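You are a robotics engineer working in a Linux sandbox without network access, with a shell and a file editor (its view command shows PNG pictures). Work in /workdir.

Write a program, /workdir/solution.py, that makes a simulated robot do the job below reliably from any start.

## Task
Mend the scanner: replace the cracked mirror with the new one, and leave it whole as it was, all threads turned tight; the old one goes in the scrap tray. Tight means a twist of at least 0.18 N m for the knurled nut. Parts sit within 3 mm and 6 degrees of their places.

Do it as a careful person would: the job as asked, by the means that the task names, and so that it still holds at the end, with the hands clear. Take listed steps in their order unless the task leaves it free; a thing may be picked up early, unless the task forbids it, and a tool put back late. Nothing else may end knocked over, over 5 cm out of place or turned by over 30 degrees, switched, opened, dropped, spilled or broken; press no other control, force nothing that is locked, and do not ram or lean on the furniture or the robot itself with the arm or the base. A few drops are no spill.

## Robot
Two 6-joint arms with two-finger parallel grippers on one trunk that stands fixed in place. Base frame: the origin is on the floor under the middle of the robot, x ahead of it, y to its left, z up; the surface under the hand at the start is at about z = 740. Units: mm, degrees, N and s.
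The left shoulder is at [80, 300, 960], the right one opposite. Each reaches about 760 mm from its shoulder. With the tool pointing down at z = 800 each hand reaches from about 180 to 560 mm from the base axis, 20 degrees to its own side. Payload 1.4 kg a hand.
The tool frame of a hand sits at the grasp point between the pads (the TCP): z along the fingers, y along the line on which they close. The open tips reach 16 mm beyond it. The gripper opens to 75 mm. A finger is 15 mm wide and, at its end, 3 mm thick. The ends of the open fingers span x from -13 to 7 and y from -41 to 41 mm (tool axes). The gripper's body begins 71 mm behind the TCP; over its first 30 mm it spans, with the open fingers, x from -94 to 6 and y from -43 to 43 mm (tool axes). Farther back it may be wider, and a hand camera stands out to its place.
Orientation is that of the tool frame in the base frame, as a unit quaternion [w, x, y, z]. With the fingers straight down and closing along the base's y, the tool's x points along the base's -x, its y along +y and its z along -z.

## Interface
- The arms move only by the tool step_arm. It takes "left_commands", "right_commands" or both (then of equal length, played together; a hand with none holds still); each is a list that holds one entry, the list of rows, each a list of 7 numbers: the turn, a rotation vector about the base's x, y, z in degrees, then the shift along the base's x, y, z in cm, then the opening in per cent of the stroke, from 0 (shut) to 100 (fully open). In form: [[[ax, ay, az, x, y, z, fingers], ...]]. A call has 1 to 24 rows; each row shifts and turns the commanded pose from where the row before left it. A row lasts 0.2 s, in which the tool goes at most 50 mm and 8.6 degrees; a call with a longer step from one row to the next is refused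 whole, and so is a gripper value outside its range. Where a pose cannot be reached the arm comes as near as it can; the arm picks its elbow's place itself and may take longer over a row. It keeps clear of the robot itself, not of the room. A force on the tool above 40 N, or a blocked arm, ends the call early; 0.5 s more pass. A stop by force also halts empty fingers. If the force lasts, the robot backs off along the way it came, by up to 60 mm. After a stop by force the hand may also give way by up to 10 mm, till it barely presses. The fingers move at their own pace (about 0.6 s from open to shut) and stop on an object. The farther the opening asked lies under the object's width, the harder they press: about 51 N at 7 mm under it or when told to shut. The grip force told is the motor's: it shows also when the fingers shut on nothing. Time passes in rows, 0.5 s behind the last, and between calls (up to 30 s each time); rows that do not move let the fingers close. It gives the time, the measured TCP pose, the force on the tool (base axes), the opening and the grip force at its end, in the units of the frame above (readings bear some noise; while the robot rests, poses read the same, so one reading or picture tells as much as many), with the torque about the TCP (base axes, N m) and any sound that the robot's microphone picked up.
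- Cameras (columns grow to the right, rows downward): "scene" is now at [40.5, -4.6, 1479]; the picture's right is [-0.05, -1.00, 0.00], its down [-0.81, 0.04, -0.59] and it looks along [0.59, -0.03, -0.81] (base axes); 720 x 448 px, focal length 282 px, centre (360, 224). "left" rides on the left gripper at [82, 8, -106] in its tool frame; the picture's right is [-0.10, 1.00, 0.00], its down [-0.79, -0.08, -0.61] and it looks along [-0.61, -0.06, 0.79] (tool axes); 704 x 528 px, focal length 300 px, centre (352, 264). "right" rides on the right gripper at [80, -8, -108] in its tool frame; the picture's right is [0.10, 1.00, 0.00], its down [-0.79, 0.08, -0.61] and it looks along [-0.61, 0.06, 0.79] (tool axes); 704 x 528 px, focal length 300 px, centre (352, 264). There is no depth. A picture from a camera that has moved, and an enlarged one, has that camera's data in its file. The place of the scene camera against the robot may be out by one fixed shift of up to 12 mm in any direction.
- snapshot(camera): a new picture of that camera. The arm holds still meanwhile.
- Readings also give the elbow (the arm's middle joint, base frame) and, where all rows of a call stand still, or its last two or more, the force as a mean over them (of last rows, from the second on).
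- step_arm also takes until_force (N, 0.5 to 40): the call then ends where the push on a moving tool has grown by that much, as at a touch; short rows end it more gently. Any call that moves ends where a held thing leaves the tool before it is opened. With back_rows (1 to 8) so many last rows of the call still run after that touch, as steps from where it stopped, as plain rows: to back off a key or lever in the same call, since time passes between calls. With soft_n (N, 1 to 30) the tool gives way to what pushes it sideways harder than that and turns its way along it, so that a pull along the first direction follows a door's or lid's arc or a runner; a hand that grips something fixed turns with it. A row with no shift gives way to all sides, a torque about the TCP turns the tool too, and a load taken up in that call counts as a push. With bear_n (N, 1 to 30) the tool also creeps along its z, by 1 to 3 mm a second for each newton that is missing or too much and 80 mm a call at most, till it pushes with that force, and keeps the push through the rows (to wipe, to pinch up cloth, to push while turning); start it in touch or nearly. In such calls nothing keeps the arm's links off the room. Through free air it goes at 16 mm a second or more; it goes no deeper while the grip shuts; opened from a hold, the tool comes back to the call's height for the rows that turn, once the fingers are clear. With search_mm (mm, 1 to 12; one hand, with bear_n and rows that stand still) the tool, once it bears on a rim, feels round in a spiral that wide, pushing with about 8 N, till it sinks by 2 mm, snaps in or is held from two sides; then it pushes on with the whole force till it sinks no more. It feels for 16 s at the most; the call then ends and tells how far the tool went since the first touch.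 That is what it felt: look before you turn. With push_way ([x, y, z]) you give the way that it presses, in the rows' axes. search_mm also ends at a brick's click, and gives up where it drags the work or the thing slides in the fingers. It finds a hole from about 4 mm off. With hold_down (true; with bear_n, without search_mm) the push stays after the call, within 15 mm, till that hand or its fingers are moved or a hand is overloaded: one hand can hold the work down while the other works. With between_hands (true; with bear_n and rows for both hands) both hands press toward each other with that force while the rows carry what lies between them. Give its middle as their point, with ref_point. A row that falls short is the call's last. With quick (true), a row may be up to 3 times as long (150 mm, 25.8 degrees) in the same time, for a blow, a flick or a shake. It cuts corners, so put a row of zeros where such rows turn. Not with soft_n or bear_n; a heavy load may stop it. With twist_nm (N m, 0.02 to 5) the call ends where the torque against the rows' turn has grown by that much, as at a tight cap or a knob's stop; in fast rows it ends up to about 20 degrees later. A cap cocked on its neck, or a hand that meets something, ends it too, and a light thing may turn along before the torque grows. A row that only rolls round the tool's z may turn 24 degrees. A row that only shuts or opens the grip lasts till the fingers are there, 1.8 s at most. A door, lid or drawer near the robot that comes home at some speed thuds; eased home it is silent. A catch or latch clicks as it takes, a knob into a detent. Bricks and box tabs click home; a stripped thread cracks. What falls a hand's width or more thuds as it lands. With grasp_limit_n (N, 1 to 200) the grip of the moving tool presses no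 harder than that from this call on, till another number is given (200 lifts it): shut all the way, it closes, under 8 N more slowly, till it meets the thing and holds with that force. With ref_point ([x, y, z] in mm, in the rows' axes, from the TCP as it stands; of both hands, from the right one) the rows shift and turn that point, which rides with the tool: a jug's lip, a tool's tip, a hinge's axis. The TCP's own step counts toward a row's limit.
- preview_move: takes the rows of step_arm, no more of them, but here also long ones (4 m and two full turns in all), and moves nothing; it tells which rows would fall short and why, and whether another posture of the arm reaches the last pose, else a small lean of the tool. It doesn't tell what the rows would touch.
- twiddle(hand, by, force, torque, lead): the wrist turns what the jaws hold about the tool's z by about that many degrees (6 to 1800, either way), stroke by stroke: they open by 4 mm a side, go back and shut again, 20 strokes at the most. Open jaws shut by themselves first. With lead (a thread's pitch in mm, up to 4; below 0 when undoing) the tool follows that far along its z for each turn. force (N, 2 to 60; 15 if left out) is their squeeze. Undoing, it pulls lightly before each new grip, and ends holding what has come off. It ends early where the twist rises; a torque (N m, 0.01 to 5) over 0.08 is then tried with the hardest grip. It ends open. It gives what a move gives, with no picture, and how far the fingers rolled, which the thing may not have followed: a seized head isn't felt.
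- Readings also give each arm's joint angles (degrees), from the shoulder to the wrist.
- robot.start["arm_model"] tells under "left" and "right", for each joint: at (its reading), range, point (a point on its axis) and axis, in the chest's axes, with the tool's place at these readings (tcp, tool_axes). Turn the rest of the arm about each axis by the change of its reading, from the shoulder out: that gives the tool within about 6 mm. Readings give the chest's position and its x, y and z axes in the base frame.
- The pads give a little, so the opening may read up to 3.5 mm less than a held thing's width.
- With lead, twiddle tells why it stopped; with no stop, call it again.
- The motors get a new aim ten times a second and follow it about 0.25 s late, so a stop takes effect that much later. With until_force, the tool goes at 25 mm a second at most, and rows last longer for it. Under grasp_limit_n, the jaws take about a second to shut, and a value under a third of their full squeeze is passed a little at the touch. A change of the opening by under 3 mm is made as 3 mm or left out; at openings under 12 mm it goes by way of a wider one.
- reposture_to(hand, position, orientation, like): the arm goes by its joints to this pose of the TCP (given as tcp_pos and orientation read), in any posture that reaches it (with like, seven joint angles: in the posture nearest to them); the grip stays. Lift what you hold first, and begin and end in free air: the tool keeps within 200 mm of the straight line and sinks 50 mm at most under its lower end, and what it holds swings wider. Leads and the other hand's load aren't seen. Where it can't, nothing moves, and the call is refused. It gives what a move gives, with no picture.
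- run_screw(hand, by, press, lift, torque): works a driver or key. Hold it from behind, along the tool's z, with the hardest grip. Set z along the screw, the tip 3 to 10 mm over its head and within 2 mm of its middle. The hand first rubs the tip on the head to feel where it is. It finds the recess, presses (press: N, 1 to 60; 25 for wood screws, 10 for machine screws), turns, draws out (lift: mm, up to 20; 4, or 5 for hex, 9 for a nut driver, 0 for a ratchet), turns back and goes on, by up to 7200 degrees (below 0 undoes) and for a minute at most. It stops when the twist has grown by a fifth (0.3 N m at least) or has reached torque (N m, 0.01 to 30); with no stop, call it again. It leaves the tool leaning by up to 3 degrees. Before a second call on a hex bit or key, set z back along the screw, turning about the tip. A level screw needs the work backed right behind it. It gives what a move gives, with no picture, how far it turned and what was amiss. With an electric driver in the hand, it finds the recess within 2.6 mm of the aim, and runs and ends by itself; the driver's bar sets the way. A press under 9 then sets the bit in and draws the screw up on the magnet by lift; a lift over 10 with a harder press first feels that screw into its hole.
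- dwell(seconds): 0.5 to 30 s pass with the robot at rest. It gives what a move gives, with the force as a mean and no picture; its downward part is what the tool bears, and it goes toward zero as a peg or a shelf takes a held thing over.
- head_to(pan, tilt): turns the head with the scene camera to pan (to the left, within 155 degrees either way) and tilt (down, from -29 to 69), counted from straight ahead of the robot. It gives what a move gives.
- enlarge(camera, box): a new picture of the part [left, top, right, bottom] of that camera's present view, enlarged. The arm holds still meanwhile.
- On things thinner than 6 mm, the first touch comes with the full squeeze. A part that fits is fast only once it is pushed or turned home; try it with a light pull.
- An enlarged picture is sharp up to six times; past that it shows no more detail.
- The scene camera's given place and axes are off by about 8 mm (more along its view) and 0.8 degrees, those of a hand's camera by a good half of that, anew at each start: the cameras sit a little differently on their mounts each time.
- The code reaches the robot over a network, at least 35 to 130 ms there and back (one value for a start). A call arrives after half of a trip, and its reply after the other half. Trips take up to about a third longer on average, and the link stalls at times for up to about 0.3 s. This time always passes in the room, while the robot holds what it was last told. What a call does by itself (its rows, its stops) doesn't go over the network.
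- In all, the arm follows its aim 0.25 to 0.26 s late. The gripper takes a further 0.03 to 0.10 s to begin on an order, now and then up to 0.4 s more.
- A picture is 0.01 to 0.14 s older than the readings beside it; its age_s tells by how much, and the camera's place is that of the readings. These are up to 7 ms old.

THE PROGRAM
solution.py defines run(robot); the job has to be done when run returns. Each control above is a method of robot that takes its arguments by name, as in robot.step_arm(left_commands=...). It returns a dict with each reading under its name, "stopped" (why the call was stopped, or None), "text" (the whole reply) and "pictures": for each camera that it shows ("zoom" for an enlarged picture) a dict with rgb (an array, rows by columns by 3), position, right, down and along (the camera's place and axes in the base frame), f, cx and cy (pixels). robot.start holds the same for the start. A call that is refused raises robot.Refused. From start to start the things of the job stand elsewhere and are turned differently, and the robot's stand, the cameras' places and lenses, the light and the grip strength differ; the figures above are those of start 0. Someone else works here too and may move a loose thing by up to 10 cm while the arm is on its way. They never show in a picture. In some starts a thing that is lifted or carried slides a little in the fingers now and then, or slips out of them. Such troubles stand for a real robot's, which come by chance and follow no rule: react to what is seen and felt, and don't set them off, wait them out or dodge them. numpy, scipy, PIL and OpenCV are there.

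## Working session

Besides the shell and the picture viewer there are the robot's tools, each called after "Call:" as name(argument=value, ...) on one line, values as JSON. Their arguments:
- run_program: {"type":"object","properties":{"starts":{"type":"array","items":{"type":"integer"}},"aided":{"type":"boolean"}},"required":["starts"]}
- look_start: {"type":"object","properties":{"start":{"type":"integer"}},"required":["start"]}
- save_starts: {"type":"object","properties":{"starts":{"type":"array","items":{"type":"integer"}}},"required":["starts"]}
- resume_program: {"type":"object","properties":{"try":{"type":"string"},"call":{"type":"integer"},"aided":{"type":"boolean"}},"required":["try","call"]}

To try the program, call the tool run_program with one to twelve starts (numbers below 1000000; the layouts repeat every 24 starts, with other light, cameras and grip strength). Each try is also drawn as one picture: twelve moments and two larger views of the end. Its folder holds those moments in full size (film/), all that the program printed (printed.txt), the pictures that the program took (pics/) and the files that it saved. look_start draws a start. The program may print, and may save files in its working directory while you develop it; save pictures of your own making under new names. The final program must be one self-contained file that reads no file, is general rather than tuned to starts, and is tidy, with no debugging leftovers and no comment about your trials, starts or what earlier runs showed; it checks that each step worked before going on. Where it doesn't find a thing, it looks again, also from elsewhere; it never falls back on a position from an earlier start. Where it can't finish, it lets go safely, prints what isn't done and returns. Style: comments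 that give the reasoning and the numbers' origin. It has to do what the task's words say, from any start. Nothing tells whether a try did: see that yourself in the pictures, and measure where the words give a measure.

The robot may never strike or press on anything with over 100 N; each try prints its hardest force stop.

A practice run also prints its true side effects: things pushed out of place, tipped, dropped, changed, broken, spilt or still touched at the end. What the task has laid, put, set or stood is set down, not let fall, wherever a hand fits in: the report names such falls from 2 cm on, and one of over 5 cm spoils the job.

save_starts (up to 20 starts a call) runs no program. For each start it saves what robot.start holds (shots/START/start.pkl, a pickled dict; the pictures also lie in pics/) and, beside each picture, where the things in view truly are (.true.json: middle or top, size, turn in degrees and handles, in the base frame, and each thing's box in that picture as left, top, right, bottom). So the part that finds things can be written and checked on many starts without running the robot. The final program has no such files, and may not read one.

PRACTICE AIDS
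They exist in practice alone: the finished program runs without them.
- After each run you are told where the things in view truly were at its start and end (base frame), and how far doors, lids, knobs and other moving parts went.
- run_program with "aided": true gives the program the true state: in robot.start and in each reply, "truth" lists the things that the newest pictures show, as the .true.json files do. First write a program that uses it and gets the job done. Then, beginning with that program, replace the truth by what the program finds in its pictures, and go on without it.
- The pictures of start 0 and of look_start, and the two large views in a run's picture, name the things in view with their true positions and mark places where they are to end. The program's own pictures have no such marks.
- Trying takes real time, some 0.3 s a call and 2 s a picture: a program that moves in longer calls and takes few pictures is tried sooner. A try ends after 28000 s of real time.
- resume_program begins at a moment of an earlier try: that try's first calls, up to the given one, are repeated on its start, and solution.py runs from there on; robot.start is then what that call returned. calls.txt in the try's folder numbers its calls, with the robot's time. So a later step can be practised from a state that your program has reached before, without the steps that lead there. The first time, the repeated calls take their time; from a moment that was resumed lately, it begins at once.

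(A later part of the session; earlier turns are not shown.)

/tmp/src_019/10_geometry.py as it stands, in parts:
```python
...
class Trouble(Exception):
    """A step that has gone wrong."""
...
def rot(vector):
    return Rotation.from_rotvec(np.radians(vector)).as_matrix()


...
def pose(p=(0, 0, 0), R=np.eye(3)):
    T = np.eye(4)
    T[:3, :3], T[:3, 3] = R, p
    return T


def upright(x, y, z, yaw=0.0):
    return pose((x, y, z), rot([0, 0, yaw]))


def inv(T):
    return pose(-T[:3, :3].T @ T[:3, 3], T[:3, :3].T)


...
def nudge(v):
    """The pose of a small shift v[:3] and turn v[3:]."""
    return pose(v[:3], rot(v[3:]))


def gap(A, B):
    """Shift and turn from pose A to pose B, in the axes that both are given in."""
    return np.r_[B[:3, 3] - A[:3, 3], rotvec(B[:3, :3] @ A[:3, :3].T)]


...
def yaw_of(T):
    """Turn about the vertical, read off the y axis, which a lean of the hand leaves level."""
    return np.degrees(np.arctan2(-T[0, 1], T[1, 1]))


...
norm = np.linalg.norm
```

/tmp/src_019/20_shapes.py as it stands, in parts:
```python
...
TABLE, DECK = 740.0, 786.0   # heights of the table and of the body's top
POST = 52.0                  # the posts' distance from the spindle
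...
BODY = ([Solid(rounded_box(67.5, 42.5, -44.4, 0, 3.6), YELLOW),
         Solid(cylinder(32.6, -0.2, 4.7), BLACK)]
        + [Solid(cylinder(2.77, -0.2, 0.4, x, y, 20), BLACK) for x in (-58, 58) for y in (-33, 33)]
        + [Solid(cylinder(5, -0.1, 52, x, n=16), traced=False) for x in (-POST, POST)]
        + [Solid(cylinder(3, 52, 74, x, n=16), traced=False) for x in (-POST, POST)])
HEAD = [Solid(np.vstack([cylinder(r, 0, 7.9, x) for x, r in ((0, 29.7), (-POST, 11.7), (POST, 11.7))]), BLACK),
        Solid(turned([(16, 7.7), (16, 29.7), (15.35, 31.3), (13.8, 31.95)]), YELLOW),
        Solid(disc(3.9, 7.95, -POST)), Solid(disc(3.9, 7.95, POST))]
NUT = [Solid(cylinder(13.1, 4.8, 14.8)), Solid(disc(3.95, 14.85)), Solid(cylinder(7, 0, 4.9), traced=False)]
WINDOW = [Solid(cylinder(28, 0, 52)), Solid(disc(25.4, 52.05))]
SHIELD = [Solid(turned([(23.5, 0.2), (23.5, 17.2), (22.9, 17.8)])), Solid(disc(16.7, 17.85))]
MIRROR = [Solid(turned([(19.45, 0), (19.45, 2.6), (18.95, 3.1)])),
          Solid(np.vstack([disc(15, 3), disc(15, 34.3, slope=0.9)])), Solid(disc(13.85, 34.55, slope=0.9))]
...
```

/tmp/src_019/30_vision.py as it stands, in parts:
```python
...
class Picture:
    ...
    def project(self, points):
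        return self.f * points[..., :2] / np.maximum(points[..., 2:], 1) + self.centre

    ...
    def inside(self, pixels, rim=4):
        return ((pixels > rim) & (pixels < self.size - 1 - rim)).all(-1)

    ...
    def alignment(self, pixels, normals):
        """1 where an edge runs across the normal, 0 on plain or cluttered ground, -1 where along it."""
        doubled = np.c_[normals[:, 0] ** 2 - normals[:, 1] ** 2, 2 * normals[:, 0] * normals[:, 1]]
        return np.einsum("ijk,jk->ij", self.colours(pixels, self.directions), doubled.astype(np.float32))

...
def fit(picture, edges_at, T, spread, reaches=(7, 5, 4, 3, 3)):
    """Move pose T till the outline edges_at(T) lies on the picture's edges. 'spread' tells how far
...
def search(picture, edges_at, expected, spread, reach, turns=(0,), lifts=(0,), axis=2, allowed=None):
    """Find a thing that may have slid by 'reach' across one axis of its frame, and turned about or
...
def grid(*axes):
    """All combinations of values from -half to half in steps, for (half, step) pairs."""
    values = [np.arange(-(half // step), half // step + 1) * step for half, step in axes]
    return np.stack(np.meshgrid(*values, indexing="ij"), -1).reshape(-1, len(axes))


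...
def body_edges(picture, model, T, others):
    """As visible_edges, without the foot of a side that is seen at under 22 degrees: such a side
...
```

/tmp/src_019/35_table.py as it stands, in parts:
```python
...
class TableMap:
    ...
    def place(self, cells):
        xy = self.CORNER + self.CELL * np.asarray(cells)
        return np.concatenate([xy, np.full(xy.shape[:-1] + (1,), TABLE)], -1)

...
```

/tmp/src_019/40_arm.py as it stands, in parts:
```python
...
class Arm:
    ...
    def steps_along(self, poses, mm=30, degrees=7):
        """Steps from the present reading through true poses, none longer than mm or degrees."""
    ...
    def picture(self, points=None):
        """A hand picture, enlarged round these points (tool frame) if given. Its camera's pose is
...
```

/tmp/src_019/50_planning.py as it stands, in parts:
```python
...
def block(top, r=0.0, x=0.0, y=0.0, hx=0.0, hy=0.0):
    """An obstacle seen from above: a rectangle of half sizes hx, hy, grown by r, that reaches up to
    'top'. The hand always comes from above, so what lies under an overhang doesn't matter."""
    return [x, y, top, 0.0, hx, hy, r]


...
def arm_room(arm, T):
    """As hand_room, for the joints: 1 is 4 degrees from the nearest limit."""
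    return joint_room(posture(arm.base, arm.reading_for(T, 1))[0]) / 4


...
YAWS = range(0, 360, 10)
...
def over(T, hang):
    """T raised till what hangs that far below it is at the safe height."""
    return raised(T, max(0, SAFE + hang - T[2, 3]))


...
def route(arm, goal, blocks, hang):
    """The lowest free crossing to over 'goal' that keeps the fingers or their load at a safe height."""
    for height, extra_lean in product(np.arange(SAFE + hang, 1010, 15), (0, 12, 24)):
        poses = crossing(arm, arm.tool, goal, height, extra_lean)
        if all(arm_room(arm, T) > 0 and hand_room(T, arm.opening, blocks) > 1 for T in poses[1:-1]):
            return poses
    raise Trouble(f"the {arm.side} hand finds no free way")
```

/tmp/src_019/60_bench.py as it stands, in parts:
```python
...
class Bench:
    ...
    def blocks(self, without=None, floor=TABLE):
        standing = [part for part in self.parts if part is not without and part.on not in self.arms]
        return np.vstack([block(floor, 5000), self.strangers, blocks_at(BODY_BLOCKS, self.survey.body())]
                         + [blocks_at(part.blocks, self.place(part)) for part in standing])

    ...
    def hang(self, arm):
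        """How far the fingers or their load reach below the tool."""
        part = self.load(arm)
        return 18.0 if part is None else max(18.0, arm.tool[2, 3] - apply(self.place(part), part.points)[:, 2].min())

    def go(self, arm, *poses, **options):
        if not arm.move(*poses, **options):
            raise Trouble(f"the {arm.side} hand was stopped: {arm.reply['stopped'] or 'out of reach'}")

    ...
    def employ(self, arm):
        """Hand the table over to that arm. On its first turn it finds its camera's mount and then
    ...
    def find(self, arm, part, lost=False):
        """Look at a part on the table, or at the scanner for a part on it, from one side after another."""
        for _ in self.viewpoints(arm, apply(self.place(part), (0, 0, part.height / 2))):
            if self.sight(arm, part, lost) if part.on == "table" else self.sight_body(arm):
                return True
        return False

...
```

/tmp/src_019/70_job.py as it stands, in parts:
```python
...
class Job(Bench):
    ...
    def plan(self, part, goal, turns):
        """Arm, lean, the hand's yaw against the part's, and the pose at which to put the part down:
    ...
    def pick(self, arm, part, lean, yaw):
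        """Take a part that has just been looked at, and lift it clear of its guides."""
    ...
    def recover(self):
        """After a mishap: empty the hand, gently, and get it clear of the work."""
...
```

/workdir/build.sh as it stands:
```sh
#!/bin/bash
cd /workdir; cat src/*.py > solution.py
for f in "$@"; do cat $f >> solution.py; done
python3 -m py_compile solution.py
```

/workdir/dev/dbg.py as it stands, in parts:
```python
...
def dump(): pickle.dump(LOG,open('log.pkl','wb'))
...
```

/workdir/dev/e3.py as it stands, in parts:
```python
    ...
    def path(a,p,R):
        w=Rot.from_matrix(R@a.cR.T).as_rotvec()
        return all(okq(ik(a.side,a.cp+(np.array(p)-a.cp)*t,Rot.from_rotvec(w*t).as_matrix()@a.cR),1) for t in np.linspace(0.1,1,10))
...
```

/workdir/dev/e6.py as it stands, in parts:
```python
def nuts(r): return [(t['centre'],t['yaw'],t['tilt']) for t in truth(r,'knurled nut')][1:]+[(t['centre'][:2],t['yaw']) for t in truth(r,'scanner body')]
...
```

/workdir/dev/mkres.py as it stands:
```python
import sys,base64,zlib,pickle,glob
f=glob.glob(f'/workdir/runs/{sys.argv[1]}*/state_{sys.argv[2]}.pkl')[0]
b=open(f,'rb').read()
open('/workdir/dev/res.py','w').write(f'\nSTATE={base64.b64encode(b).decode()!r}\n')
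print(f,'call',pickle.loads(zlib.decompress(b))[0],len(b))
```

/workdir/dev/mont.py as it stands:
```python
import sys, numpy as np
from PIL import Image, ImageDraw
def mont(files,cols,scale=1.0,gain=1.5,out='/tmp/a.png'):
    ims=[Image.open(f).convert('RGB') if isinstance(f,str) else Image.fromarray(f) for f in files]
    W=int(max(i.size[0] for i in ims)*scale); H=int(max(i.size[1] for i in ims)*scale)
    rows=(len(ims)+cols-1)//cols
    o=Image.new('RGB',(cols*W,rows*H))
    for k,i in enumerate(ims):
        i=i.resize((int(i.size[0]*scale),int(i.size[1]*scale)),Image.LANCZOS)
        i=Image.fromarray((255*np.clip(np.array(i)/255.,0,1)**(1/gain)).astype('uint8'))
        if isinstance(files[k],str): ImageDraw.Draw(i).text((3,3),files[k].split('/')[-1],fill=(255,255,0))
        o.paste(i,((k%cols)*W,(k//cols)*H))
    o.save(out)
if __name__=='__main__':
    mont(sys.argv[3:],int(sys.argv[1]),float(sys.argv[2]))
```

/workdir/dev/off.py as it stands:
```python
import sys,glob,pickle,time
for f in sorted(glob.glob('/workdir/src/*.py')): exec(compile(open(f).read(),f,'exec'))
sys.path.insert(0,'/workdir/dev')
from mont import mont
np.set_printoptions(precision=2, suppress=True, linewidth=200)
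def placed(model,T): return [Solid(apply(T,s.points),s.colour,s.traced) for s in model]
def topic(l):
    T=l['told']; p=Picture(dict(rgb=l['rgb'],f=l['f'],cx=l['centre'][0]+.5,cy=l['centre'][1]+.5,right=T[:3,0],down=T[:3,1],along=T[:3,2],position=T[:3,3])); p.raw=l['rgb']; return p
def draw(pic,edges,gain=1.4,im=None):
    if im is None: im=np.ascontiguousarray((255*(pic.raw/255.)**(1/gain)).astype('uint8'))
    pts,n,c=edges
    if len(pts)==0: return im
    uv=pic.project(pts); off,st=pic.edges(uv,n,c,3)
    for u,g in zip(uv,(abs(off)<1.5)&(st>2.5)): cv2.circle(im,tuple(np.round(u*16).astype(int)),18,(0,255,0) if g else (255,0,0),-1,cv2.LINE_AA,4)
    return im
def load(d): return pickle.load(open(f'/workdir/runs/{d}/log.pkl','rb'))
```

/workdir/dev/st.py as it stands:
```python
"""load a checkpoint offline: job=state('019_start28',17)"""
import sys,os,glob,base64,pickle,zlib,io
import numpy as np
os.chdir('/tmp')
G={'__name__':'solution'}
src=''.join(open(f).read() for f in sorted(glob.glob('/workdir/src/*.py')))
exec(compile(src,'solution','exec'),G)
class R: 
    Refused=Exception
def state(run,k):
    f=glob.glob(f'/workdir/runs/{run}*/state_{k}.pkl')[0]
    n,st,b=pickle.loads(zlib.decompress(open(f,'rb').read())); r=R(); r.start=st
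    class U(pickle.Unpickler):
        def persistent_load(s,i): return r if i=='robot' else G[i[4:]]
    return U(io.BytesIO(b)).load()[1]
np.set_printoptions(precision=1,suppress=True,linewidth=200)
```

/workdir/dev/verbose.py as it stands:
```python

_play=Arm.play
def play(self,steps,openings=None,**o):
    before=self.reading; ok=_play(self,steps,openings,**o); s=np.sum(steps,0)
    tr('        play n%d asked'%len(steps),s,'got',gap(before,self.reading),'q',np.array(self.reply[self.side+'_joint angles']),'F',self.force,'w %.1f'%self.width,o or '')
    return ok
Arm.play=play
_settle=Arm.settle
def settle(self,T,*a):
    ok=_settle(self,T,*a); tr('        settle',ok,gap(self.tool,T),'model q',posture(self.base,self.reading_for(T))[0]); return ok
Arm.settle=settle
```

Call:
run_program(starts=[28,30], aided=true)

```text
start 28: the program ran to its end; ended at 119 s after 56 calls; force stops 0; side effects: none; picture: runs/022_start28/film.png
truly, at the start (base frame, mm): scanner body middle [461.0, -65.0, 800.0], turned -95.0 degrees; mirror middle [575.0, -60.0, 764.0], turned -149.0 degrees; light shield middle [461.0, -65.0, 795.0], turned -95.0 degrees; scanner window middle [461.0, -65.0, 812.0], turned -95.0 degrees; laser head middle [461.0, -65.0, 854.0], turned -95.0 degrees; knurled nut middle [465.0, -14.0, 854.0], turned -95.0 degrees; knurled nut middle [456.0, -117.0, 854.0], turned -95.0 degrees; cracked mirror middle [461.0, -65.0, 810.0], turned -95.0 degrees; scan scrap top [552.0, 259.0, 744.0], turned -91.0 degrees; scrap tray middle [552.0, 259.0, 755.0], turned -91.0 degrees
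truly, at the end (base frame, mm): scanner body middle [461.0, -65.0, 800.0], turned -95.0 degrees; mirror middle [575.0, -60.0, 764.0], turned -149.0 degrees; light shield middle [461.0, -65.0, 795.0], turned -95.0 degrees; scanner window middle [461.0, -65.0, 812.0], turned -95.0 degrees; laser head middle [461.0, -65.0, 854.0], turned -95.0 degrees; knurled nut middle [465.0, -14.0, 854.0], turned -95.0 degrees; knurled nut middle [456.0, -117.0, 854.0], turned -95.0 degrees; cracked mirror middle [461.0, -65.0, 810.0], turned -95.0 degrees; scan scrap top [552.0, 259.0, 744.0], turned -91.0 degrees; scrap tray middle [552.0, 259.0, 755.0], turned -91.0 degrees; leaflet middle [761.0, -140.0, 873.0], turned -80.0 degrees; magnifying glass middle [780.0, 340.0, 749.0], turned -85.0 degrees; steel parts dish middle [780.0, -540.0, 761.0], turned -71.0 degrees
right 0 [76.6, 80.7, 81.5, 81.3, 81.3, 81.5, 81.4] [-0. -1. -0.] 
right 100 [70.6, 74.1, 78.0, 82.0, 83.0, 82.9, 82.9] [ 0.  -0.7  0. ] 
right -100 [70.6, 73.7, 77.6, 81.7, 83.0, 83.0, 82.9] [-0.  -0.7 -0. ] 
left 0 [76.1, 80.4, 84.7, 87.7, 87.6, 87.4, 87.7] [0. 0. 0.] 
left 100 [70.7, 73.7, 77.9, 81.6, 86.0, 87.5, 87.5] [0. 0. 0.] 
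left -100 [70.8, 74.6, 78.4, 82.1, 86.4, 87.7, 87.6] [-0.  -0.1  0. ]

start 30: the program ran to its end; ended at 118 s after 56 calls; force stops 0; side effects: none; picture: runs/022_start30/film.png
truly, at the start (base frame, mm): scanner body middle [464.0, -395.0, 800.0], turned -168.0 degrees; mirror middle [430.0, -524.0, 764.0], turned 161.0 degrees; light shield middle [464.0, -395.0, 795.0], turned -168.0 degrees; scanner window middle [464.0, -395.0, 812.0], turned -168.0 degrees; laser head middle [464.0, -395.0, 854.0], turned -168.0 degrees; knurled nut middle [514.0, -385.0, 854.0], turned -168.0 degrees; knurled nut middle [413.0, -406.0, 854.0], turned -168.0 degrees; cracked mirror middle [464.0, -395.0, 810.0], turned -168.0 degrees; scan scrap top [429.0, -161.0, 744.0], turned -65.0 degrees
truly, at the end (base frame, mm): scanner body middle [464.0, -395.0, 800.0], turned -168.0 degrees; mirror middle [430.0, -524.0, 764.0], turned 161.0 degrees; light shield middle [464.0, -395.0, 795.0], turned -168.0 degrees; scanner window middle [464.0, -395.0, 812.0], turned -168.0 degrees; laser head middle [464.0, -395.0, 854.0], turned -168.0 degrees; knurled nut middle [514.0, -385.0, 854.0], turned -168.0 degrees; knurled nut middle [413.0, -406.0, 854.0], turned -168.0 degrees; cracked mirror middle [464.0, -395.0, 810.0], turned -168.0 degrees; scan scrap top [429.0, -161.0, 744.0], turned -65.0 degrees; scrap tray middle [429.0, -161.0, 755.0], turned -65.0 degrees; leaflet middle [682.0, -245.0, 873.0], turned -90.0 degrees; magnifying glass middle [780.0, 190.0, 749.0], turned -85.0 degrees
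right 0 [76.2, 81.0, 85.3, 87.7, 87.7, 87.7, 87.8] [-0.1  0.   0. ] 
right 100 [69.7, 73.0, 77.3, 81.1, 85.1, 87.5, 87.8] [-0.  0.  0.] 
right -100 [71.0, 74.3, 78.5, 82.6, 86.2, 87.3, 87.7] [0. 0. 0.] 
left 0 [75.7, 79.9, 84.5, 86.8, 86.8, 86.9, 86.9] [ 0.  -0.1  0. ] 
left 100 [71.1, 74.4, 78.0, 81.9, 86.6, 87.4, 87.4] [-0.  -0.1  0. ] 
left -100 [70.3, 73.1, 77.3, 81.1, 85.2, 87.4, 87.4] [-0.1 -0.  -0. ]
```

```bash
cd /workdir
cat > /tmp/stop.py <<'EOF'
_rl=Job.release
def release(self,*a,**k):
    self.robot.snapshot(camera='scene'); self.robot.snapshot(camera=a[0].side); _rl(self,*a,**k); raise SystemExit
Job.release=release
EOF
python3 dev/mkres.py 019_start28 10 && ./build.sh dev/trace.py dev/verbose.py dev/res.py /tmp/stop.py; ls runs/019_start29/pics | head -20; sed -n 486,506p runs/019_start27/trace.txt | cut -c1-200
```

```text
/workdir/runs/019_start28/state_10.pkl call 380 53190
000_left.json
000_left.png
000_right.json
000_right.png
000_scene.json
000_scene.png
005_scene.json
005_scene.png
006_zoom.json
006_zoom.png
007_zoom.json
007_zoom.png
011_zoom.json
011_zoom.png
012_left.json
012_left.png
015_left.json
015_left.png
016_zoom.json
016_zoom.png
      fit#149 reach 12 n 120 share 0.85 [ 0.3 -0.   0.7  0.1  0.2 -0.1] 0.2s
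  < sight_held right laser head  = None F[ 0.3 -0.3 -2.9] Tz -0.02 w 30.4 part-in-body [-253.   -16.9  -82.2    0.1   -0.9  133. ]
> insert right laser head [0.0 0.0 52.0 y180] 0.0 call 533 t 851.6
      fit#150 reach 2 n 122 share 0.87 [ 0.1 -0.  -0.1  0.1  0.1 -0. ] 0.0s
      fit#151 reach 12 n 122 share 0.87 [ 0.1 -0.  -0.2  0.1 -0.3  0.1] 0.4s
 < sight_held right laser head  = None F[-4.8 -0.3 -1.6] Tz -0.05 w 30.4 part-in-body [  1.4  -1.8  49.   -0.9   0.1 180. ]
      fit#152 reach 8 n 149 share 0.97 [-0.2 -0.3  0.4  0.1  0.1 -0. ] 0.1s
 < sight_body right  = True [ 531.3 -275.1   56.3]
      fit#153 reach 2 n 116 share 0.82 [ 0.1 -0.  -0.1  0.   0.1  0. ] 0.1s
      fit#154 reach 12 n 119 share 0.84 [ 0.  -0.  -0.1  0.  -0.4  0.1] 0.2s
 < sight_held right laser head  = None F[3.1 0.4 1.3] Tz 0.06 w 30.4 part-in-body [  -0.7    1.5   34.4   -0.5    0.5 -179.9]
      fit#155 reach 8 n 142 share 0.98 [1.2 1.  0.1 0.1 0.2 0.2] 0.1s
 < sight_body right  = True [ 531.2 -275.1   56.3]
 < sink 25.3  = False F[ 0.3 -0.2  6.7] Tz -0.03 w 30.4 part-in-body [  -0.    -0.8    3.7   -0.5   -0.5 -179.9]
      ! call 549 t 888.5  | the right tool went since the first touch: [-0.4, -0.1, -2.0]
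 < feel_in  = None F[-4.  -1.3  7.7] Tz -0.03 w 30.8 part-in-body [   0.1    1.4    1.3   -4.2    4.  -179.8]
 < sink 1.5  = True F[-8.5 -2.4  6.5] Tz 0.12 w 30.8 part-in-body [ -0.1   1.2   1.7   4.5  -3.8 179.8]
> release right laser head scanner call 550 t 890.4
 < grip 44.0  = None F[-3.1 -1.   4.1] Tz 0.07 w 43.7
=== step 14 put a nut on call 552 t 893.2
      fit#156 reach 10 n 54 share 0.69 [-0.9 -0.5 -0.9 -0.   0.   2.8] 0.1s
```

Call:
resume_program(try="019_start28", call=380, aided=true)

```text
start 28: the program ran to its end; ended at 672 s after 25 calls; force stops 0; side effects: none; picture: runs/023_start28/film.png
truly, at the start (base frame, mm): scanner body middle [461.0, -65.0, 800.0], turned -95.0 degrees; mirror middle [575.0, -60.0, 764.0], turned -149.0 degrees; light shield middle [461.0, -65.0, 795.0], turned -95.0 degrees; scanner window middle [461.0, -65.0, 812.0], turned -95.0 degrees; laser head middle [461.0, -65.0, 854.0], turned -95.0 degrees; knurled nut middle [465.0, -14.0, 854.0], turned -95.0 degrees; knurled nut middle [456.0, -117.0, 854.0], turned -95.0 degrees; cracked mirror middle [461.0, -65.0, 810.0], turned -95.0 degrees; scan scrap top [552.0, 259.0, 744.0], turned -91.0 degrees; scrap tray middle [552.0, 259.0, 755.0], turned -91.0 degrees
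truly, at the end (base frame, mm): scanner body middle [460.0, -65.0, 800.0], turned -95.0 degrees; mirror middle [361.0, -205.0, 764.0], turned -138.0 degrees; light shield middle [287.0, 11.0, 749.0], turned -69.0 degrees; scanner window middle [329.0, -108.0, 766.0], turned -89.0 degrees; laser head middle [374.0, -301.0, 756.0], turned -130.0 degrees; knurled nut middle [450.0, -197.0, 747.0], turned -150.0 degrees; cracked mirror middle [554.0, 258.0, 768.0], turned -70.0 degrees; scan scrap top [552.0, 259.0, 744.0], turned -91.0 degrees; leaflet middle [761.0, -140.0, 873.0], turned -80.0 degrees
stopped at step 99
calls 405 t 672.3
```

```bash
cd /workdir && grep -A40 "> set_down" runs/023_start28/trace.txt | grep -v fit# | cut -c1-230; ls runs/023_start28/pics | tail -8; python3 dev/mont.py 2 1 $(ls runs/023_start28/pics/*scene.png | tail -1) $(ls runs/023_start28/pics/*left.png | tail -1)
```

```text
> set_down left new mirror [345.0 -195.0 740.0 y-140] False call 393 t 654.9
        play n7 asked [  0.2  -0.2 130.9  -0.   -0.   -0. ] got [ -1.4   1.8 131.5  -0.    0.    0.1] q [ 32.3  52.1   0.   54.2  28.1  77.2 -13.2] F [ 0.4  0.2 -1.9] w 28.9 
        play n10 asked [-223.9 -143.3   -1.6    0.9    2.8   10. ] got [-224.5 -145.5   -3.3    1.     3.     9.6] q [ 63.3  42.2   0.   70.7  24.9 104.9  16.9] F [ 2.1 -5.5  0.2] w 28.9 
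 < sight_held left new mirror  = None F[ 2.1 -5.5  0.2] Tz -0.02 w 28.9 part-in-body [-143.5   94.3   99.     0.3   -0.2  -46.3]
        play n9 asked [   0.3    3.4 -125.2   -0.3   -0.2    1. ] got [   0.2    4.4 -122.6   -0.2   -0.3    0.8] q [ 63.3  51.7   0.   83.5   2.4 105.6  17.3] F [ 1.5 -4.1 -0.8] w 28.9 {'until_force': None}
        play n1 asked [  0.1  -1.  -12.6  -0.1   0.1   0.2] got [  0.9   0.1 -13.6  -0.1   0.1   0.3] q [ 63.2  53.5   0.   83.5   0.6 105.5  17.6] F [-3.2  7.1  2.1] w 28.9 {'until_force': None}
        play n11 asked [ 0.  0. -6.  0.  0.  0.] got [ 5.2 -8.2 -9.9 -2.2 -1.8  0.4] q [ 63.3  55.7   0.   83.6  -4.4 106.3  17.6] F [-2.3  4.1  8. ] w 28.9 {'bear_n': 5, 'push_way': [0, 0, -1]}
        play n6 asked [0. 0. 0. 0. 0. 0.] got [ 0.9  0.1  0.2 -0.   0.   0.1] q [ 63.2  55.8   0.   83.5  -4.4 106.3  17.5] F [-2.6  4.4  8.4] w 28.9 {'bear_n': 5, 'push_way': [0, 0, -1]}
 < sink 10  = True F[-2.6  4.4  8.4] Tz -0.01 w 28.9 part-in-body [-147.6   85.8  -46.5   -2.7    1.2  -44.7]
 > release left new mirror table call 403 t 668.5
        play n3 asked [0. 0. 0. 0. 0. 0.] got [ 0.2 -0.5  1.  -0.1 -0.1 -0.2] q [ 63.2  55.7   0.   83.4  -4.4 106.4  17.5] F [-1.2  2.5  1. ] w 42.0 
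  < grip 42.0  = None F[-1.2  2.5  1. ] Tz 0.01 w 42.0
        play n6 asked [ 0.1 -0.2 53.9 -0.  -0.  -0. ] got [-5.2  8.9 39.7  2.4  1.4  0.1] q [ 63.2  49.9   0.   82.7   5.  106.2  17.6] F [ 0.5  0.  -2. ] w 42.0 
444_zoom.json
444_zoom.png
445_left.json
445_left.png
450_scene.json
450_scene.png
451_left.json
451_left.png
```

View /tmp/a.png

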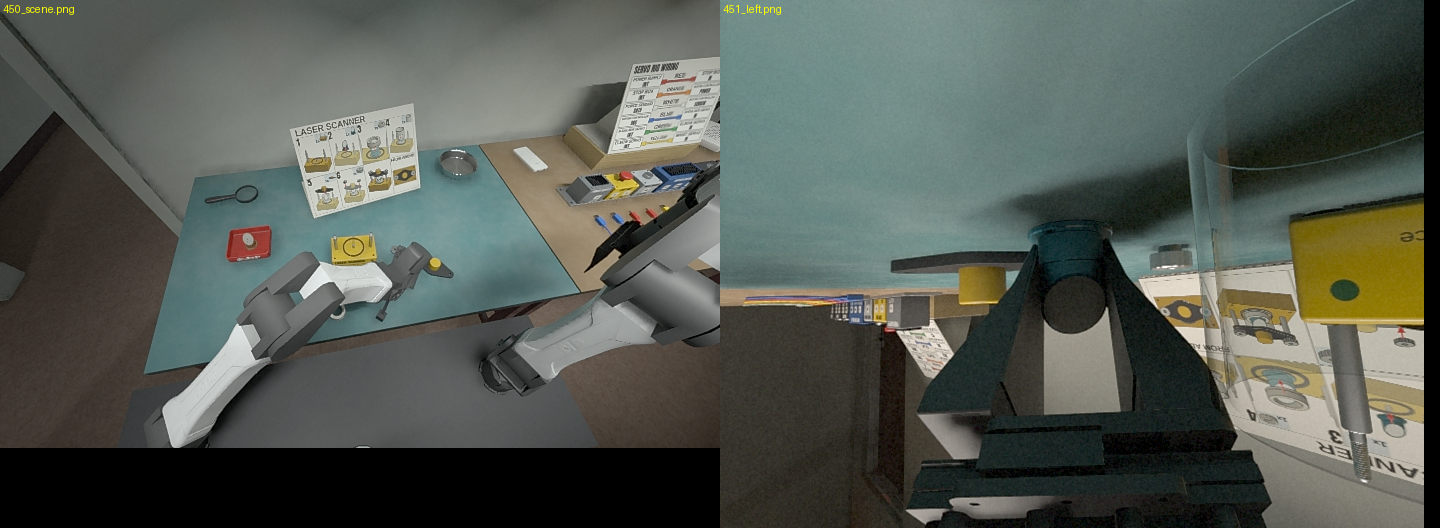

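```bash
cd /workdir && cat > /tmp/drop.py <<'EOF'

def drops(self):
    alive=[self.nuts[0],self.nuts[1],self.head,self.window,self.shield,self.new]
    for rnd in range(3):
      for part in list(alive):
        try:
            while True:
                if not self.find(self.busy,part): raise Trouble('lost')
                arm,lean,yaw,T,last=self.plan(part,None,YAWS)
                if arm is self.busy: break
                self.employ(arm)
            spots=[S for _,S in zip(range(25),self.spots(part,part.T)) if norm(S[:2,3]-part.T[:2,3])>110]
            self.pick(arm,part,lean,yaw)
            for S in spots:
                goal=S@upright(0,0,0,yaw_of(part.T)*0+yaw_of(self.place(part)))@inv(part.T)
                if arm_room(arm,goal)>0.5 and arm_room(arm,over(goal,self.hang(arm)))>0.5: break
            poses=route(arm,goal,self.blocks(),self.hang(arm)); self.go(arm,poses[0],mm=20)
            steps=arm.steps_along(poses[1:],35,8); n=len(steps)
            arm.play(steps,[arm.opening]*(n-2)+[part.width+15]*2)
            part.on,part.T='table',S
            self.robot.dwell(seconds=3); self.robot.snapshot(camera='scene'); t1=self.robot.truth
            self.robot.snapshot(camera=arm.side)
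            t=[x for x in self.robot.truth+t1 if x['name'].endswith(part.name.split()[-1]) and 'centre' in x and x['name']!='cracked mirror']
            t=min(t,key=lambda x:norm(np.array(x['centre'][:2])-S[:2,3]))
            print(part.name,'n',n,'aim',S[:2,3],t['centre'],t.get('tilt'))
            if abs(t.get('tilt') or 0)>20:
                alive.remove(part); self.parts.remove(part); self.strangers=np.vstack([self.strangers,block(TABLE+56,40,*t['centre'][:2])])
        except Trouble as e:
            print(part.name,e); alive.remove(part); self.recover()
Job.steps=lambda self:[('drops',lambda:drops(self))]
EOF
./build.sh dev/trace.py dev/res.py /tmp/drop.py
```

```text
(no output)
```

Call:
resume_program(try="019_start28", call=380, aided=true)

```text
start 28: the program ran to its end; ended at 1123 s after 366 calls; force stops 0; side effects: none; picture: runs/024_start28/film.png
truly, at the start (base frame, mm): scanner body middle [461.0, -65.0, 800.0], turned -95.0 degrees; mirror middle [575.0, -60.0, 764.0], turned -149.0 degrees; light shield middle [461.0, -65.0, 795.0], turned -95.0 degrees; scanner window middle [461.0, -65.0, 812.0], turned -95.0 degrees; laser head middle [461.0, -65.0, 854.0], turned -95.0 degrees; knurled nut middle [465.0, -14.0, 854.0], turned -95.0 degrees; knurled nut middle [456.0, -117.0, 854.0], turned -95.0 degrees; cracked mirror middle [461.0, -65.0, 810.0], turned -95.0 degrees; scan scrap top [552.0, 259.0, 744.0], turned -91.0 degrees; scrap tray middle [552.0, 259.0, 755.0], turned -91.0 degrees
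truly, at the end (base frame, mm): scanner body middle [460.0, -65.0, 800.0], turned -95.0 degrees; mirror middle [489.0, -360.0, 764.0], turned -164.0 degrees; light shield middle [352.0, -184.0, 749.0], turned -71.0 degrees; scanner window middle [378.0, -334.0, 766.0], turned -91.0 degrees; laser head middle [348.0, -45.0, 756.0], turned -126.0 degrees; knurled nut middle [267.0, -83.0, 747.0], turned -18.0 degrees; knurled nut middle [426.0, -503.0, 747.0], turned -153.0 degrees; cracked mirror middle [554.0, 258.0, 768.0], turned -70.0 degrees; scan scrap top [552.0, 259.0, 744.0], turned -91.0 degrees
nut n 5 aim [360. 105.] [373.0, 66.0, 747.0] 0
nut n 5 aim [ 450. -315.] [460.0, -274.0, 747.0] 0
laser head n 5 aim [ 375. -420.] [388.0, -374.0, 756.0] 0
window n 4 aim [ 375. -210.] [364.0, -176.0, 766.0] 0
light shield n 4 aim [315. -90.] [318.0, -57.0, 749.0] 0
new mirror n 6 aim [ 480. -210.] [523.0, -180.0, 764.0] 0
nut n 5 aim [255. -15.] [297.0, 9.0, 747.0] 0
nut n 8 aim [ 435. -495.] [462.0, -441.0, 747.0] 0
laser head n 5 aim [ 300. -480.] [336.0, -454.0, 756.0] 0
window n 4 aim [ 360. -285.] [375.0, -237.0, 766.0] 0
light shield n 4 aim [ 330. -165.] [339.0, -127.0, 749.0] 0
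new mirror n 5 aim [ 480. -300.] [502.0, -265.0, 764.0] 0
nut n 5 aim [ 240. -120.] [267.0, -83.0, 747.0] 0
nut n 4 aim [ 390. -540.] [426.0, -503.0, 747.0] 0
laser head n 16 aim [300.   0.] [348.0, -45.0, 756.0] 0
window n 5 aim [ 360. -375.] [378.0, -334.0, 766.0] 0
light shield n 4 aim [ 345. -240.] [352.0, -184.0, 749.0] 0
new mirror n 5 aim [ 465. -405.] [489.0, -360.0, 764.0] 0
calls 746 t 1123.0
```

```bash
cd /workdir && cat runs/019_start29/pics/012_left.json; echo; for s in 24 25 26 27 28 29 30 31 32 34 35; do ls runs/019_start$s/pics | grep -E "_(left|right).png" | sed -n 3,5p | tr '\n' ' '; echo; done; grep -h -B1 "< sight_body" runs/019_start*/trace.txt | grep "reach 8" | awk '{print $5}' | sort -n | awk '{a[NR]=$1} END{print a[1],a[2],a[3],a[5],a[10],a[20],a[int(NR/2)],NR}'; grep -h "reach 110" runs/019_start*/trace.txt | grep -v "n [0-9] " | cut -c1-100 | head -24
```

```text
{"position": [364.8, 123.8, 1010.1], "right": [0.6036, 0.797, 0.023], "down": [0.4716, -0.3802, 0.7956], "along": [0.6429, -0.4694, -0.6054], "f": 300.0, "cx": 352.0, "cy": 264.0, "age_s": 0.091}
012_right.png 126_right.png 221_right.png 
012_right.png 128_right.png 218_right.png 
012_right.png 122_right.png 219_right.png 
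012_right.png 176_right.png 282_right.png 
012_right.png 144_right.png 240_right.png 
012_left.png 015_left.png 020_left.png 
011_right.png 149_right.png 262_right.png 
012_right.png 122_right.png 252_right.png 
012_right.png 135_right.png 243_right.png 
012_right.png 144_right.png 232_right.png 
011_right.png 126_right.png 228_right.png 
13 36 37 48 55 58 149 685
      fit#3 reach 110 n 84 share 1.00 [ 0.8 15.8  0.9 -0.6  2.4  0.8] 4.7s
      fit#3 reach 110 n 82 share 0.99 [-8.9 -3.3  1.7 -0.6 -0.8  1.5] 4.1s
      fit#3 reach 110 n 78 share 0.96 [21.4 -5.2  6.4 -3.  -0.3  2. ] 3.9s
      fit#3 reach 110 n 80 share 1.00 [ 8.7 12.9  2.7 -3.2  1.1  2.7] 3.8s
      fit#3 reach 110 n 77 share 0.99 [23.3 10.  10.5 -4.5 -2.6 -0.6] 3.8s
      fit#83 reach 110 n 119 share 0.98 [-10.5 -16.4   4.8  -0.7   1.8  -1.9] 2.7s
      fit#196 reach 110 n 63 share 0.82 [-8.8 11.8 -9.1 -1.5  1.4 -1.5] 6.5s
      fit#202 reach 110 n 53 share 0.69 [ 7.8 -1.4 -7.9 -5.1 -4.7  0.7] 8.1s
      fit#3 reach 110 n 26 share 0.39 [-42.2  93.1  17.2  -0.4  -0.8  -5. ] 4.1s
      fit#4 reach 110 n 37 share 0.76 [-118.8   19.3   -1.2   -0.2   -1.1  -13.7] 4.0s
      fit#7 reach 110 n 72 share 0.99 [119.    0.8  -0.8  -2.   -0.    7.2] 3.8s
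      fit#19 reach 110 n 145 share 0.95 [-3.5  1.2 -2.3  0.2  0.5  0.3] 5.4s
      fit#23 reach 110 n 147 share 0.98 [-7.1  3.8 -6.4  0.4  1.   0.6] 5.1s
      fit#27 reach 110 n 142 share 0.97 [-8.3  4.  -7.2  0.5  1.2  0.2] 5.1s
      fit#31 reach 110 n 146 share 0.95 [-4.8  2.4 -3.9  0.3  0.8  0.4] 5.1s
      fit#35 reach 110 n 149 share 0.97 [-3.6  1.7 -2.8  0.2  0.5  0.3] 5.2s
      fit#39 reach 110 n 146 share 0.96 [-6.7  2.5 -5.6  0.4  1.   0.2] 5.2s
      fit#43 reach 110 n 146 share 0.96 [-8.8  4.6 -7.3  0.7  1.4  0.4] 5.1s
      fit#47 reach 110 n 149 share 0.99 [-9.5  3.6 -5.8  0.5  1.4  0.2] 5.2s
      fit#51 reach 110 n 135 share 0.96 [-10.4   6.4  -8.9   0.8   1.8   0.4] 5.2s
      fit#54 reach 110 n 65 share 0.98 [ 13.6 -10.2   9.8  -1.1  -1.   -1.5] 3.5s
      fit#57 reach 110 n 54 share 0.98 [-7.9 11.1 -1.8  2.9 -0.1  0.5] 3.7s
      fit#61 reach 110 n 98 share 0.96 [-26.5  -4.  -16.5   2.    2.7  25.6] 5.5s
      fit#64 reach 110 n 52 share 0.41 [ 44.9 -85.6  20.2  -1.3  -7.6  -1.9] 3.5s
```

```bash
cd /workdir && cat > dev/wide.py <<'EOF'
from off import *
import json,os
from PIL import Image
from multiprocessing import Pool
def rd(run,name):
    d=json.load(open(f'/workdir/runs/{run}/pics/{name}.json')); d['rgb']=np.array(Image.open(f'/workdir/runs/{run}/pics/{name}.png').convert('RGB')); p=Picture(d); p.raw=d['rgb']; return p
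TRUE={24:None}
import re
def truth(s):
    t=json.load(open(glob.glob(f'/workdir/shots/{s%24}/pics/*scene.true.json')[0])); t=t if isinstance(t,list) else t['things']
    b=[x for x in t if x['name']=='scanner body'][0]; return b
SEATED=[(s,pose((x,0,60))) for x in (POST,-POST) for s in NUT]+[(s,pose((0,0,52))) for s in HEAD]+[(s,pose()) for s in WINDOW+SHIELD+MIRROR]
def outl(p): return lambda T: body_edges(p,BODY,T,[(s,T@q) for s,q in SEATED])
CASES=[]
for s in (24,25,26,27,28,29,30,31,32,34,35):
    run=f'019_start{s}'
    for f in sorted(glob.glob(f'/workdir/runs/{run}/pics/0[012]?_*t.json')):
        if not os.path.basename(f).startswith('000'): CASES.append((run,os.path.basename(f)[:-5],s))
if __name__=='__main__':
    print(truth(24)); print(CASES)
EOF
cd dev && ls ../shots/0 ../shots/0/pics && python3 wide.py; nproc
```

```text
../shots/0:
pics
start.pkl

../shots/0/pics:
000_left.json
000_left.png
000_left.true.json
000_right.json
000_right.png
000_right.true.json
000_scene.json
000_scene.png
000_scene.true.json
{'name': 'scanner body', 'centre': [504.0, -289.0, 800.0], 'size': [135.0, 85.0, 120.0], 'yaw': -83.0, 'tilt': 0, 'foot_top_z': [740.0, 860.0], 'box': [417, 207, 472, 249]}
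[('019_start24', '012_right', 24), ('019_start25', '012_right', 25), ('019_start26', '012_right', 26), ('019_start27', '012_right', 27), ('019_start28', '012_right', 28), ('019_start29', '012_left', 29), ('019_start29', '015_left', 29), ('019_start29', '020_left', 29), ('019_start30', '011_right', 30), ('019_start31', '012_right', 31), ('019_start32', '012_right', 32), ('019_start34', '012_right', 34), ('019_start35', '011_right', 35)]
2
```

```bash
cd /workdir/dev && cat > wide2.py <<'EOF'
from wide import *
def good(c):
    run,name,s=c; p=rd(run,name); b=truth(s); E=inv(p.told)@upright(*b['centre'][:2],DECK,b['yaw'])
    best=None
    for tx,ty in ((0,0),(4,0),(-4,0),(0,4),(0,-4)):
        f=search(p,outl(p),pose(R=rot([tx,ty,0]))@E,[20]*3+[5]*3,24,range(-10,11,5),range(-15,16,5))
        if best is None or f.merit>best.merit: best=f
    f=fit(p,outl(p),best.T,[20]*3+[5]*3)
    return c,f.T,f.count,f.share,gap(np.eye(4),inv(E)@f.T)
if __name__=='__main__':
    with Pool(2) as P: R=P.map(good,CASES)
    for r in R: print(r[0],r[2],'%.2f'%r[3],r[4])
    pickle.dump([(r[0],r[1]) for r in R],open('wide_true.pkl','wb'))
EOF
OMP_NUM_THREADS=1 python3 wide2.py
```

```text
('019_start24', '012_right', 24) 84 1.00 [ 4.89  4.4   1.33  1.14 -2.45  1.69]
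('019_start25', '012_right', 25) 81 0.99 [2.94 3.02 0.8  0.93 0.44 1.02]
('019_start26', '012_right', 26) 77 0.96 [-4.5  -1.13 10.24  3.15  0.58  1.2 ]
('019_start27', '012_right', 27) 79 1.00 [-0.97  7.53 -3.94  3.05 -1.34  2.84]
('019_start28', '012_right', 28) 77 1.00 [-16.82   6.37   8.03   5.22   2.93  -0.36]
('019_start29', '012_left', 29) 79 1.00 [ 14.07 -12.14  -3.59  -0.77  -4.99  -6.1 ]
('019_start29', '015_left', 29) 101 0.98 [ 17.8  -12.48  -3.82  -1.99  -5.68  -5.95]
('019_start29', '020_left', 29) 72 0.99 [13.31 -5.22 -1.24  0.98 -4.85 -5.7 ]
('019_start30', '011_right', 30) 77 1.00 [ 6.02  0.75  6.07  1.64 -1.1   0.56]
('019_start31', '012_right', 31) 70 0.97 [-4.6   9.05  7.9   2.92  0.53 -1.2 ]
('019_start32', '012_right', 32) 73 0.97 [ 5.62  3.17  0.28 -0.33 -2.82 -0.07]
('019_start34', '012_right', 34) 106 1.00 [-5.77 -6.88 -0.76 -0.67  1.25  0.94]
('019_start35', '011_right', 35) 64 1.00 [-3.43  6.46 -1.15  0.83  1.64  0.42]
```

```bash
cd /workdir/dev && cat > wide3.py <<'EOF'
from wide import *
TR=pickle.load(open('wide_true.pkl','rb'))
def search2(picture, edges_at, expected, spread, reach, turns=(0,), lifts=(0,), axis=2, allowed=None):
    along, plane = np.eye(3)[axis], np.delete(np.eye(3), axis, 0)
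    step, half = 3 * expected[2, 3] / picture.f, min(reach, 25)
    shifts = grid((half, step), (half, step)) @ plane @ expected[:3, :3].T
    candidates = []
    for tile, turn, lift in product(grid((reach + 24, 50), (reach + 24, 50)) @ plane, turns, lifts):
        T = expected @ pose(tile + lift * along, rot(turn * along))
        points, normals, _ = edges_at(T)
        if len(points) >= 16:
            some = slice(None, None, 1 + len(points) // 100)
            scores = picture.alignment(picture.project(points[some] + shifts[:, None]), normals[some]).mean(1)
            for _ in range(2):
                best = shifts[scores.argmax()]
                candidates.append((scores.max() * len(points) / (len(points) + 15), pose(best) @ T))
                scores[norm(shifts - best, axis=1) < 2.5 * step] = -1
    candidates.sort(key=lambda candidate: -candidate[0])
    return [(T,fit(picture, edges_at, T, spread)) for _, T in candidates[:50]]
def one(a):
    (c,T),seed=a; rng=np.random.default_rng(seed); p=rd(*c[:2])
    E=pose(R=rot(rng.normal(0,3.5,3)))@T@upright(*rng.uniform(-70,70,2),rng.normal(0,4),rng.uniform(-30,30))
    F=search2(p,outl(p),E,[20]*3+[5]*3,110,range(-40,41,10),(-15,0,15))
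    ok=[i for i,(_,f) in enumerate(F) if norm(gap(T,f.T)[:3])<4]
    bad=max([(round(f.merit,2),f.count,round(f.share,2),bool(p.inside(p.project(f.T[:3,3]),30))) for _,f in F if norm(gap(T,f.T)[:3])>15],default=0)
    return c[2],ok[:3],bad
if __name__=='__main__':
    with Pool(2) as P:
        for r in P.map(one,[(t,100*k+i) for i,t in enumerate(TR) for k in range(4)]): print(r)
EOF
OMP_NUM_THREADS=1 python3 wide3.py | paste - - 
```

```text
(24, [0, 1, 5], (np.float64(0.39), 42, np.float64(0.48), True))	(24, [1, 2, 3], (np.float64(0.34), 36, np.float64(0.43), True))
(24, [0, 1, 3], (np.float64(0.34), 38, np.float64(0.43), True))	(24, [0, 2, 3], (np.float64(0.42), 41, np.float64(0.53), True))
(25, [0, 1, 2], (np.float64(0.41), 41, np.float64(0.51), True))	(25, [0, 3, 4], (np.float64(0.39), 42, np.float64(0.49), True))
(25, [0, 1, 4], (np.float64(0.51), 64, np.float64(0.59), True))	(25, [0, 1, 2], (np.float64(0.56), 53, np.float64(0.67), True))
(26, [0, 5, 11], (np.float64(0.34), 39, np.float64(0.43), True))	(26, [1, 2, 3], (np.float64(0.44), 40, np.float64(0.55), True))
(26, [8], (np.float64(0.36), 36, np.float64(0.46), True))	(26, [0, 2, 24], (np.float64(0.56), 54, np.float64(0.67), True))
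(27, [4], (np.float64(0.41), 18, np.float64(0.64), False))	(27, [0, 10, 42], (np.float64(0.41), 19, np.float64(0.63), False))
(27, [0, 4, 5], (np.float64(0.33), 41, np.float64(0.41), True))	(27, [0, 1, 2], (np.float64(0.51), 48, np.float64(0.62), True))
(28, [0, 2, 4], (np.float64(0.37), 39, np.float64(0.46), True))	(28, [2, 4, 5], (np.float64(0.46), 50, np.float64(0.56), True))
(28, [1, 2, 4], (np.float64(0.33), 33, np.float64(0.43), True))	(28, [0, 1, 4], (np.float64(0.37), 37, np.float64(0.47), True))
(29, [0, 4, 13], (np.float64(0.56), 53, np.float64(0.66), True))	(29, [0, 5, 16], (np.float64(0.38), 42, np.float64(0.47), True))
(29, [2, 9, 28], (np.float64(0.31), 34, np.float64(0.4), True))	(29, [14, 45], (np.float64(0.43), 19, np.float64(0.66), False))
(29, [0, 4, 7], (np.float64(0.54), 30, np.float64(0.71), False))	(29, [0, 1, 3], (np.float64(0.44), 38, np.float64(0.55), True))
(29, [0, 1, 12], (np.float64(0.66), 39, np.float64(0.83), False))	(29, [0, 1, 8], (np.float64(0.65), 41, np.float64(0.8), False))
(29, [0, 1, 2], (np.float64(0.39), 40, np.float64(0.49), True))	(29, [0, 1, 2], (np.float64(0.35), 54, np.float64(0.41), True))
(29, [0, 1, 2], (np.float64(0.39), 53, np.float64(0.46), True))	(29, [0, 1, 2], (np.float64(0.49), 62, np.float64(0.57), True))
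(30, [0, 4, 5], (np.float64(0.58), 42, np.float64(0.72), False))	(30, [], (np.float64(0.43), 17, np.float64(0.68), False))
(30, [0, 7, 10], (np.float64(0.61), 37, np.float64(0.77), False))	(30, [0, 1, 4], (np.float64(0.59), 33, np.float64(0.77), False))
(31, [0, 1, 9], (np.float64(0.38), 39, np.float64(0.48), True))	(31, [0, 2, 3], (np.float64(0.4), 52, np.float64(0.48), True))
(31, [0, 1, 2], (np.float64(0.47), 43, np.float64(0.58), True))	(31, [0, 4, 7], (np.float64(0.4), 33, np.float64(0.52), True))
(32, [0, 1, 2], (np.float64(0.36), 36, np.float64(0.46), True))	(32, [0, 1, 3], (np.float64(0.4), 38, np.float64(0.51), True))
(32, [0, 1, 2], (np.float64(0.34), 37, np.float64(0.44), True))	(32, [1, 2, 3], (np.float64(0.59), 56, np.float64(0.7), True))
(34, [1, 2, 3], (np.float64(0.41), 33, np.float64(0.53), True))	(34, [2, 3, 5], (np.float64(0.6), 51, np.float64(0.72), False))
(34, [1, 9, 11], (np.float64(0.6), 51, np.float64(0.72), False))	(34, [0, 1, 2], (np.float64(0.6), 52, np.float64(0.71), False))
(35, [0, 2, 3], (np.float64(0.36), 35, np.float64(0.47), True))	(35, [0, 1, 2], (np.float64(0.46), 45, np.float64(0.56), True))
(35, [0, 1, 7], (np.float64(0.32), 34, np.float64(0.41), True))	(35, [0, 1, 3], (np.float64(0.43), 34, np.float64(0.56), True))
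```

```bash
cd /workdir/dev && ls ../runs/019_start29/pics | grep png | sed -n 12,40p | tr '\n' ' '; cat > wide4.py <<'EOF'
from wide import *
run='019_start29'
names=sorted(os.path.basename(f)[:-4] for f in glob.glob(f'/workdir/runs/{run}/pics/*.png'))
names=sorted(names,key=lambda n:int(n.split('_')[0]))
for a,b in zip(names,names[1:]):
    if a.endswith('left') and b.endswith('zoom') and 0<int(a[:3])<130:
        p,q=rd(run,a),rd(run,b); t=truth(29); E=inv(p.told)@upright(*t['centre'][:2],DECK,t['yaw'])@nudge([15,-10,-3,-1,-5,-6])
        f=search(p,outl(p),E,[20]*3+[5]*3,24,range(-10,11,5),range(-15,16,5)); f=fit(p,outl(p),f.T,[50]*3+[10]*3)
        g=fit(q,outl(q),f.T,[50]*3+[10]*3,(12,9,7,5,4,3,3,3))
        print(a,b,f.count,'%.2f'%f.share,g.count,'%.2f'%g.share,'cam frame',gap(f.T,g.T),f.T[:3,3],'told',gap(p.told,q.told),q.f,q.centre)
EOF
python3 wide4.py
```

```text
020_left.png 021_zoom.png 024_zoom.png 026_zoom.png 027_zoom.png 030_zoom.png 031_zoom.png 034_zoom.png 037_zoom.png 048_zoom.png 049_zoom.png 065_zoom.png 066_left.png 067_zoom.png 069_zoom.png 085_zoom.png 086_left.png 087_zoom.png 089_zoom.png 104_zoom.png 105_left.png 106_zoom.png 108_zoom.png 122_zoom.png 123_left.png 124_zoom.png 125_zoom.png 139_zoom.png 140_left.png 015_left 016_zoom 101 0.98 139 1.00 cam frame [ 0.3  -0.31 -0.02 -0.13  0.17  0.33] [   1.25 -104.26  239.3 ] told [ 0.1   0.    0.1  -0.02 -0.03 -0.01] 485.5 [133.8 426.8]
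020_left 021_zoom 72 0.99 124 0.93 cam frame [-0.24  0.26 -1.06  0.76 -0.26 -0.05] [ 34.24 -76.06 262.38] told [0. 0. 0. 0. 0. 0.] 815.5 [206.1 554.3]
066_left 067_zoom 144 0.95 67 0.31 cam frame [-3.75 -4.75  7.12 -1.28  0.58 -1.79] [-61.31 -77.66 149.7 ] told [-0.3   0.1  -1.2  -0.08  0.12 -0.03] 491.2 [575.8 431.7]
086_left 087_zoom 146 0.97 57 0.26 cam frame [-3.63 -0.36  3.26 -0.93  0.9   3.56] [-62.   -82.34 149.14] told [ 0.1  -0.3  -1.1  -0.01  0.02 -0.01] 491.9 [576.7 432.4]
105_left 106_zoom 142 0.97 51 0.25 cam frame [-1.19 -0.96  1.28 -2.83  2.54  2.05] [-63.29 -84.23 148.89] told [-0.8   0.1  -1.    0.08  0.16  0.01] 495.0 [580.3 435.1]
123_left 124_zoom 146 0.95 61 0.28 cam frame [-2.45 -6.15  8.48 -0.39 -0.77 -3.23] [-60.79 -79.32 149.15] told [-0.9   0.4  -1.4   0.09  0.24  0.  ] 490.0 [574.5 430.7]
```

```bash
cd /workdir/dev && cat > wide5.py <<'EOF'
from wide import *
run='019_start29'; ims=[]
a='066_left'; p=rd(run,a); t=truth(29); E=inv(p.told)@upright(*t['centre'][:2],DECK,t['yaw'])@nudge([15,-10,-3,-1,-5,-6])
f=search(p,outl(p),E,[20]*3+[5]*3,24,range(-10,11,5),range(-15,16,5)); f=fit(p,outl(p),f.T,[50]*3+[10]*3)
for n in ('065_zoom','066_left','067_zoom','048_zoom'):
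    q=rd(run,n); ims.append(draw(q,outl(q)(f.T),1)); print(n,gap(p.told,q.told),json.load(open(f'/workdir/runs/{run}/pics/{n}.json'))['age_s'])
Image.fromarray(np.vstack([np.hstack(ims[:2]),np.hstack(ims[2:])])).save('/tmp/a.png')
EOF
python3 wide5.py
```

```text
065_zoom [-1.3   0.7  -0.1   0.19  0.47 -0.04] 0.085
066_left [0. 0. 0. 0. 0. 0.] 0.084
067_zoom [-0.3   0.1  -1.2  -0.08  0.12 -0.03] 0.096
048_zoom [-4.6  -1.5  -2.8   0.32 -1.89  0.12] 0.084
```

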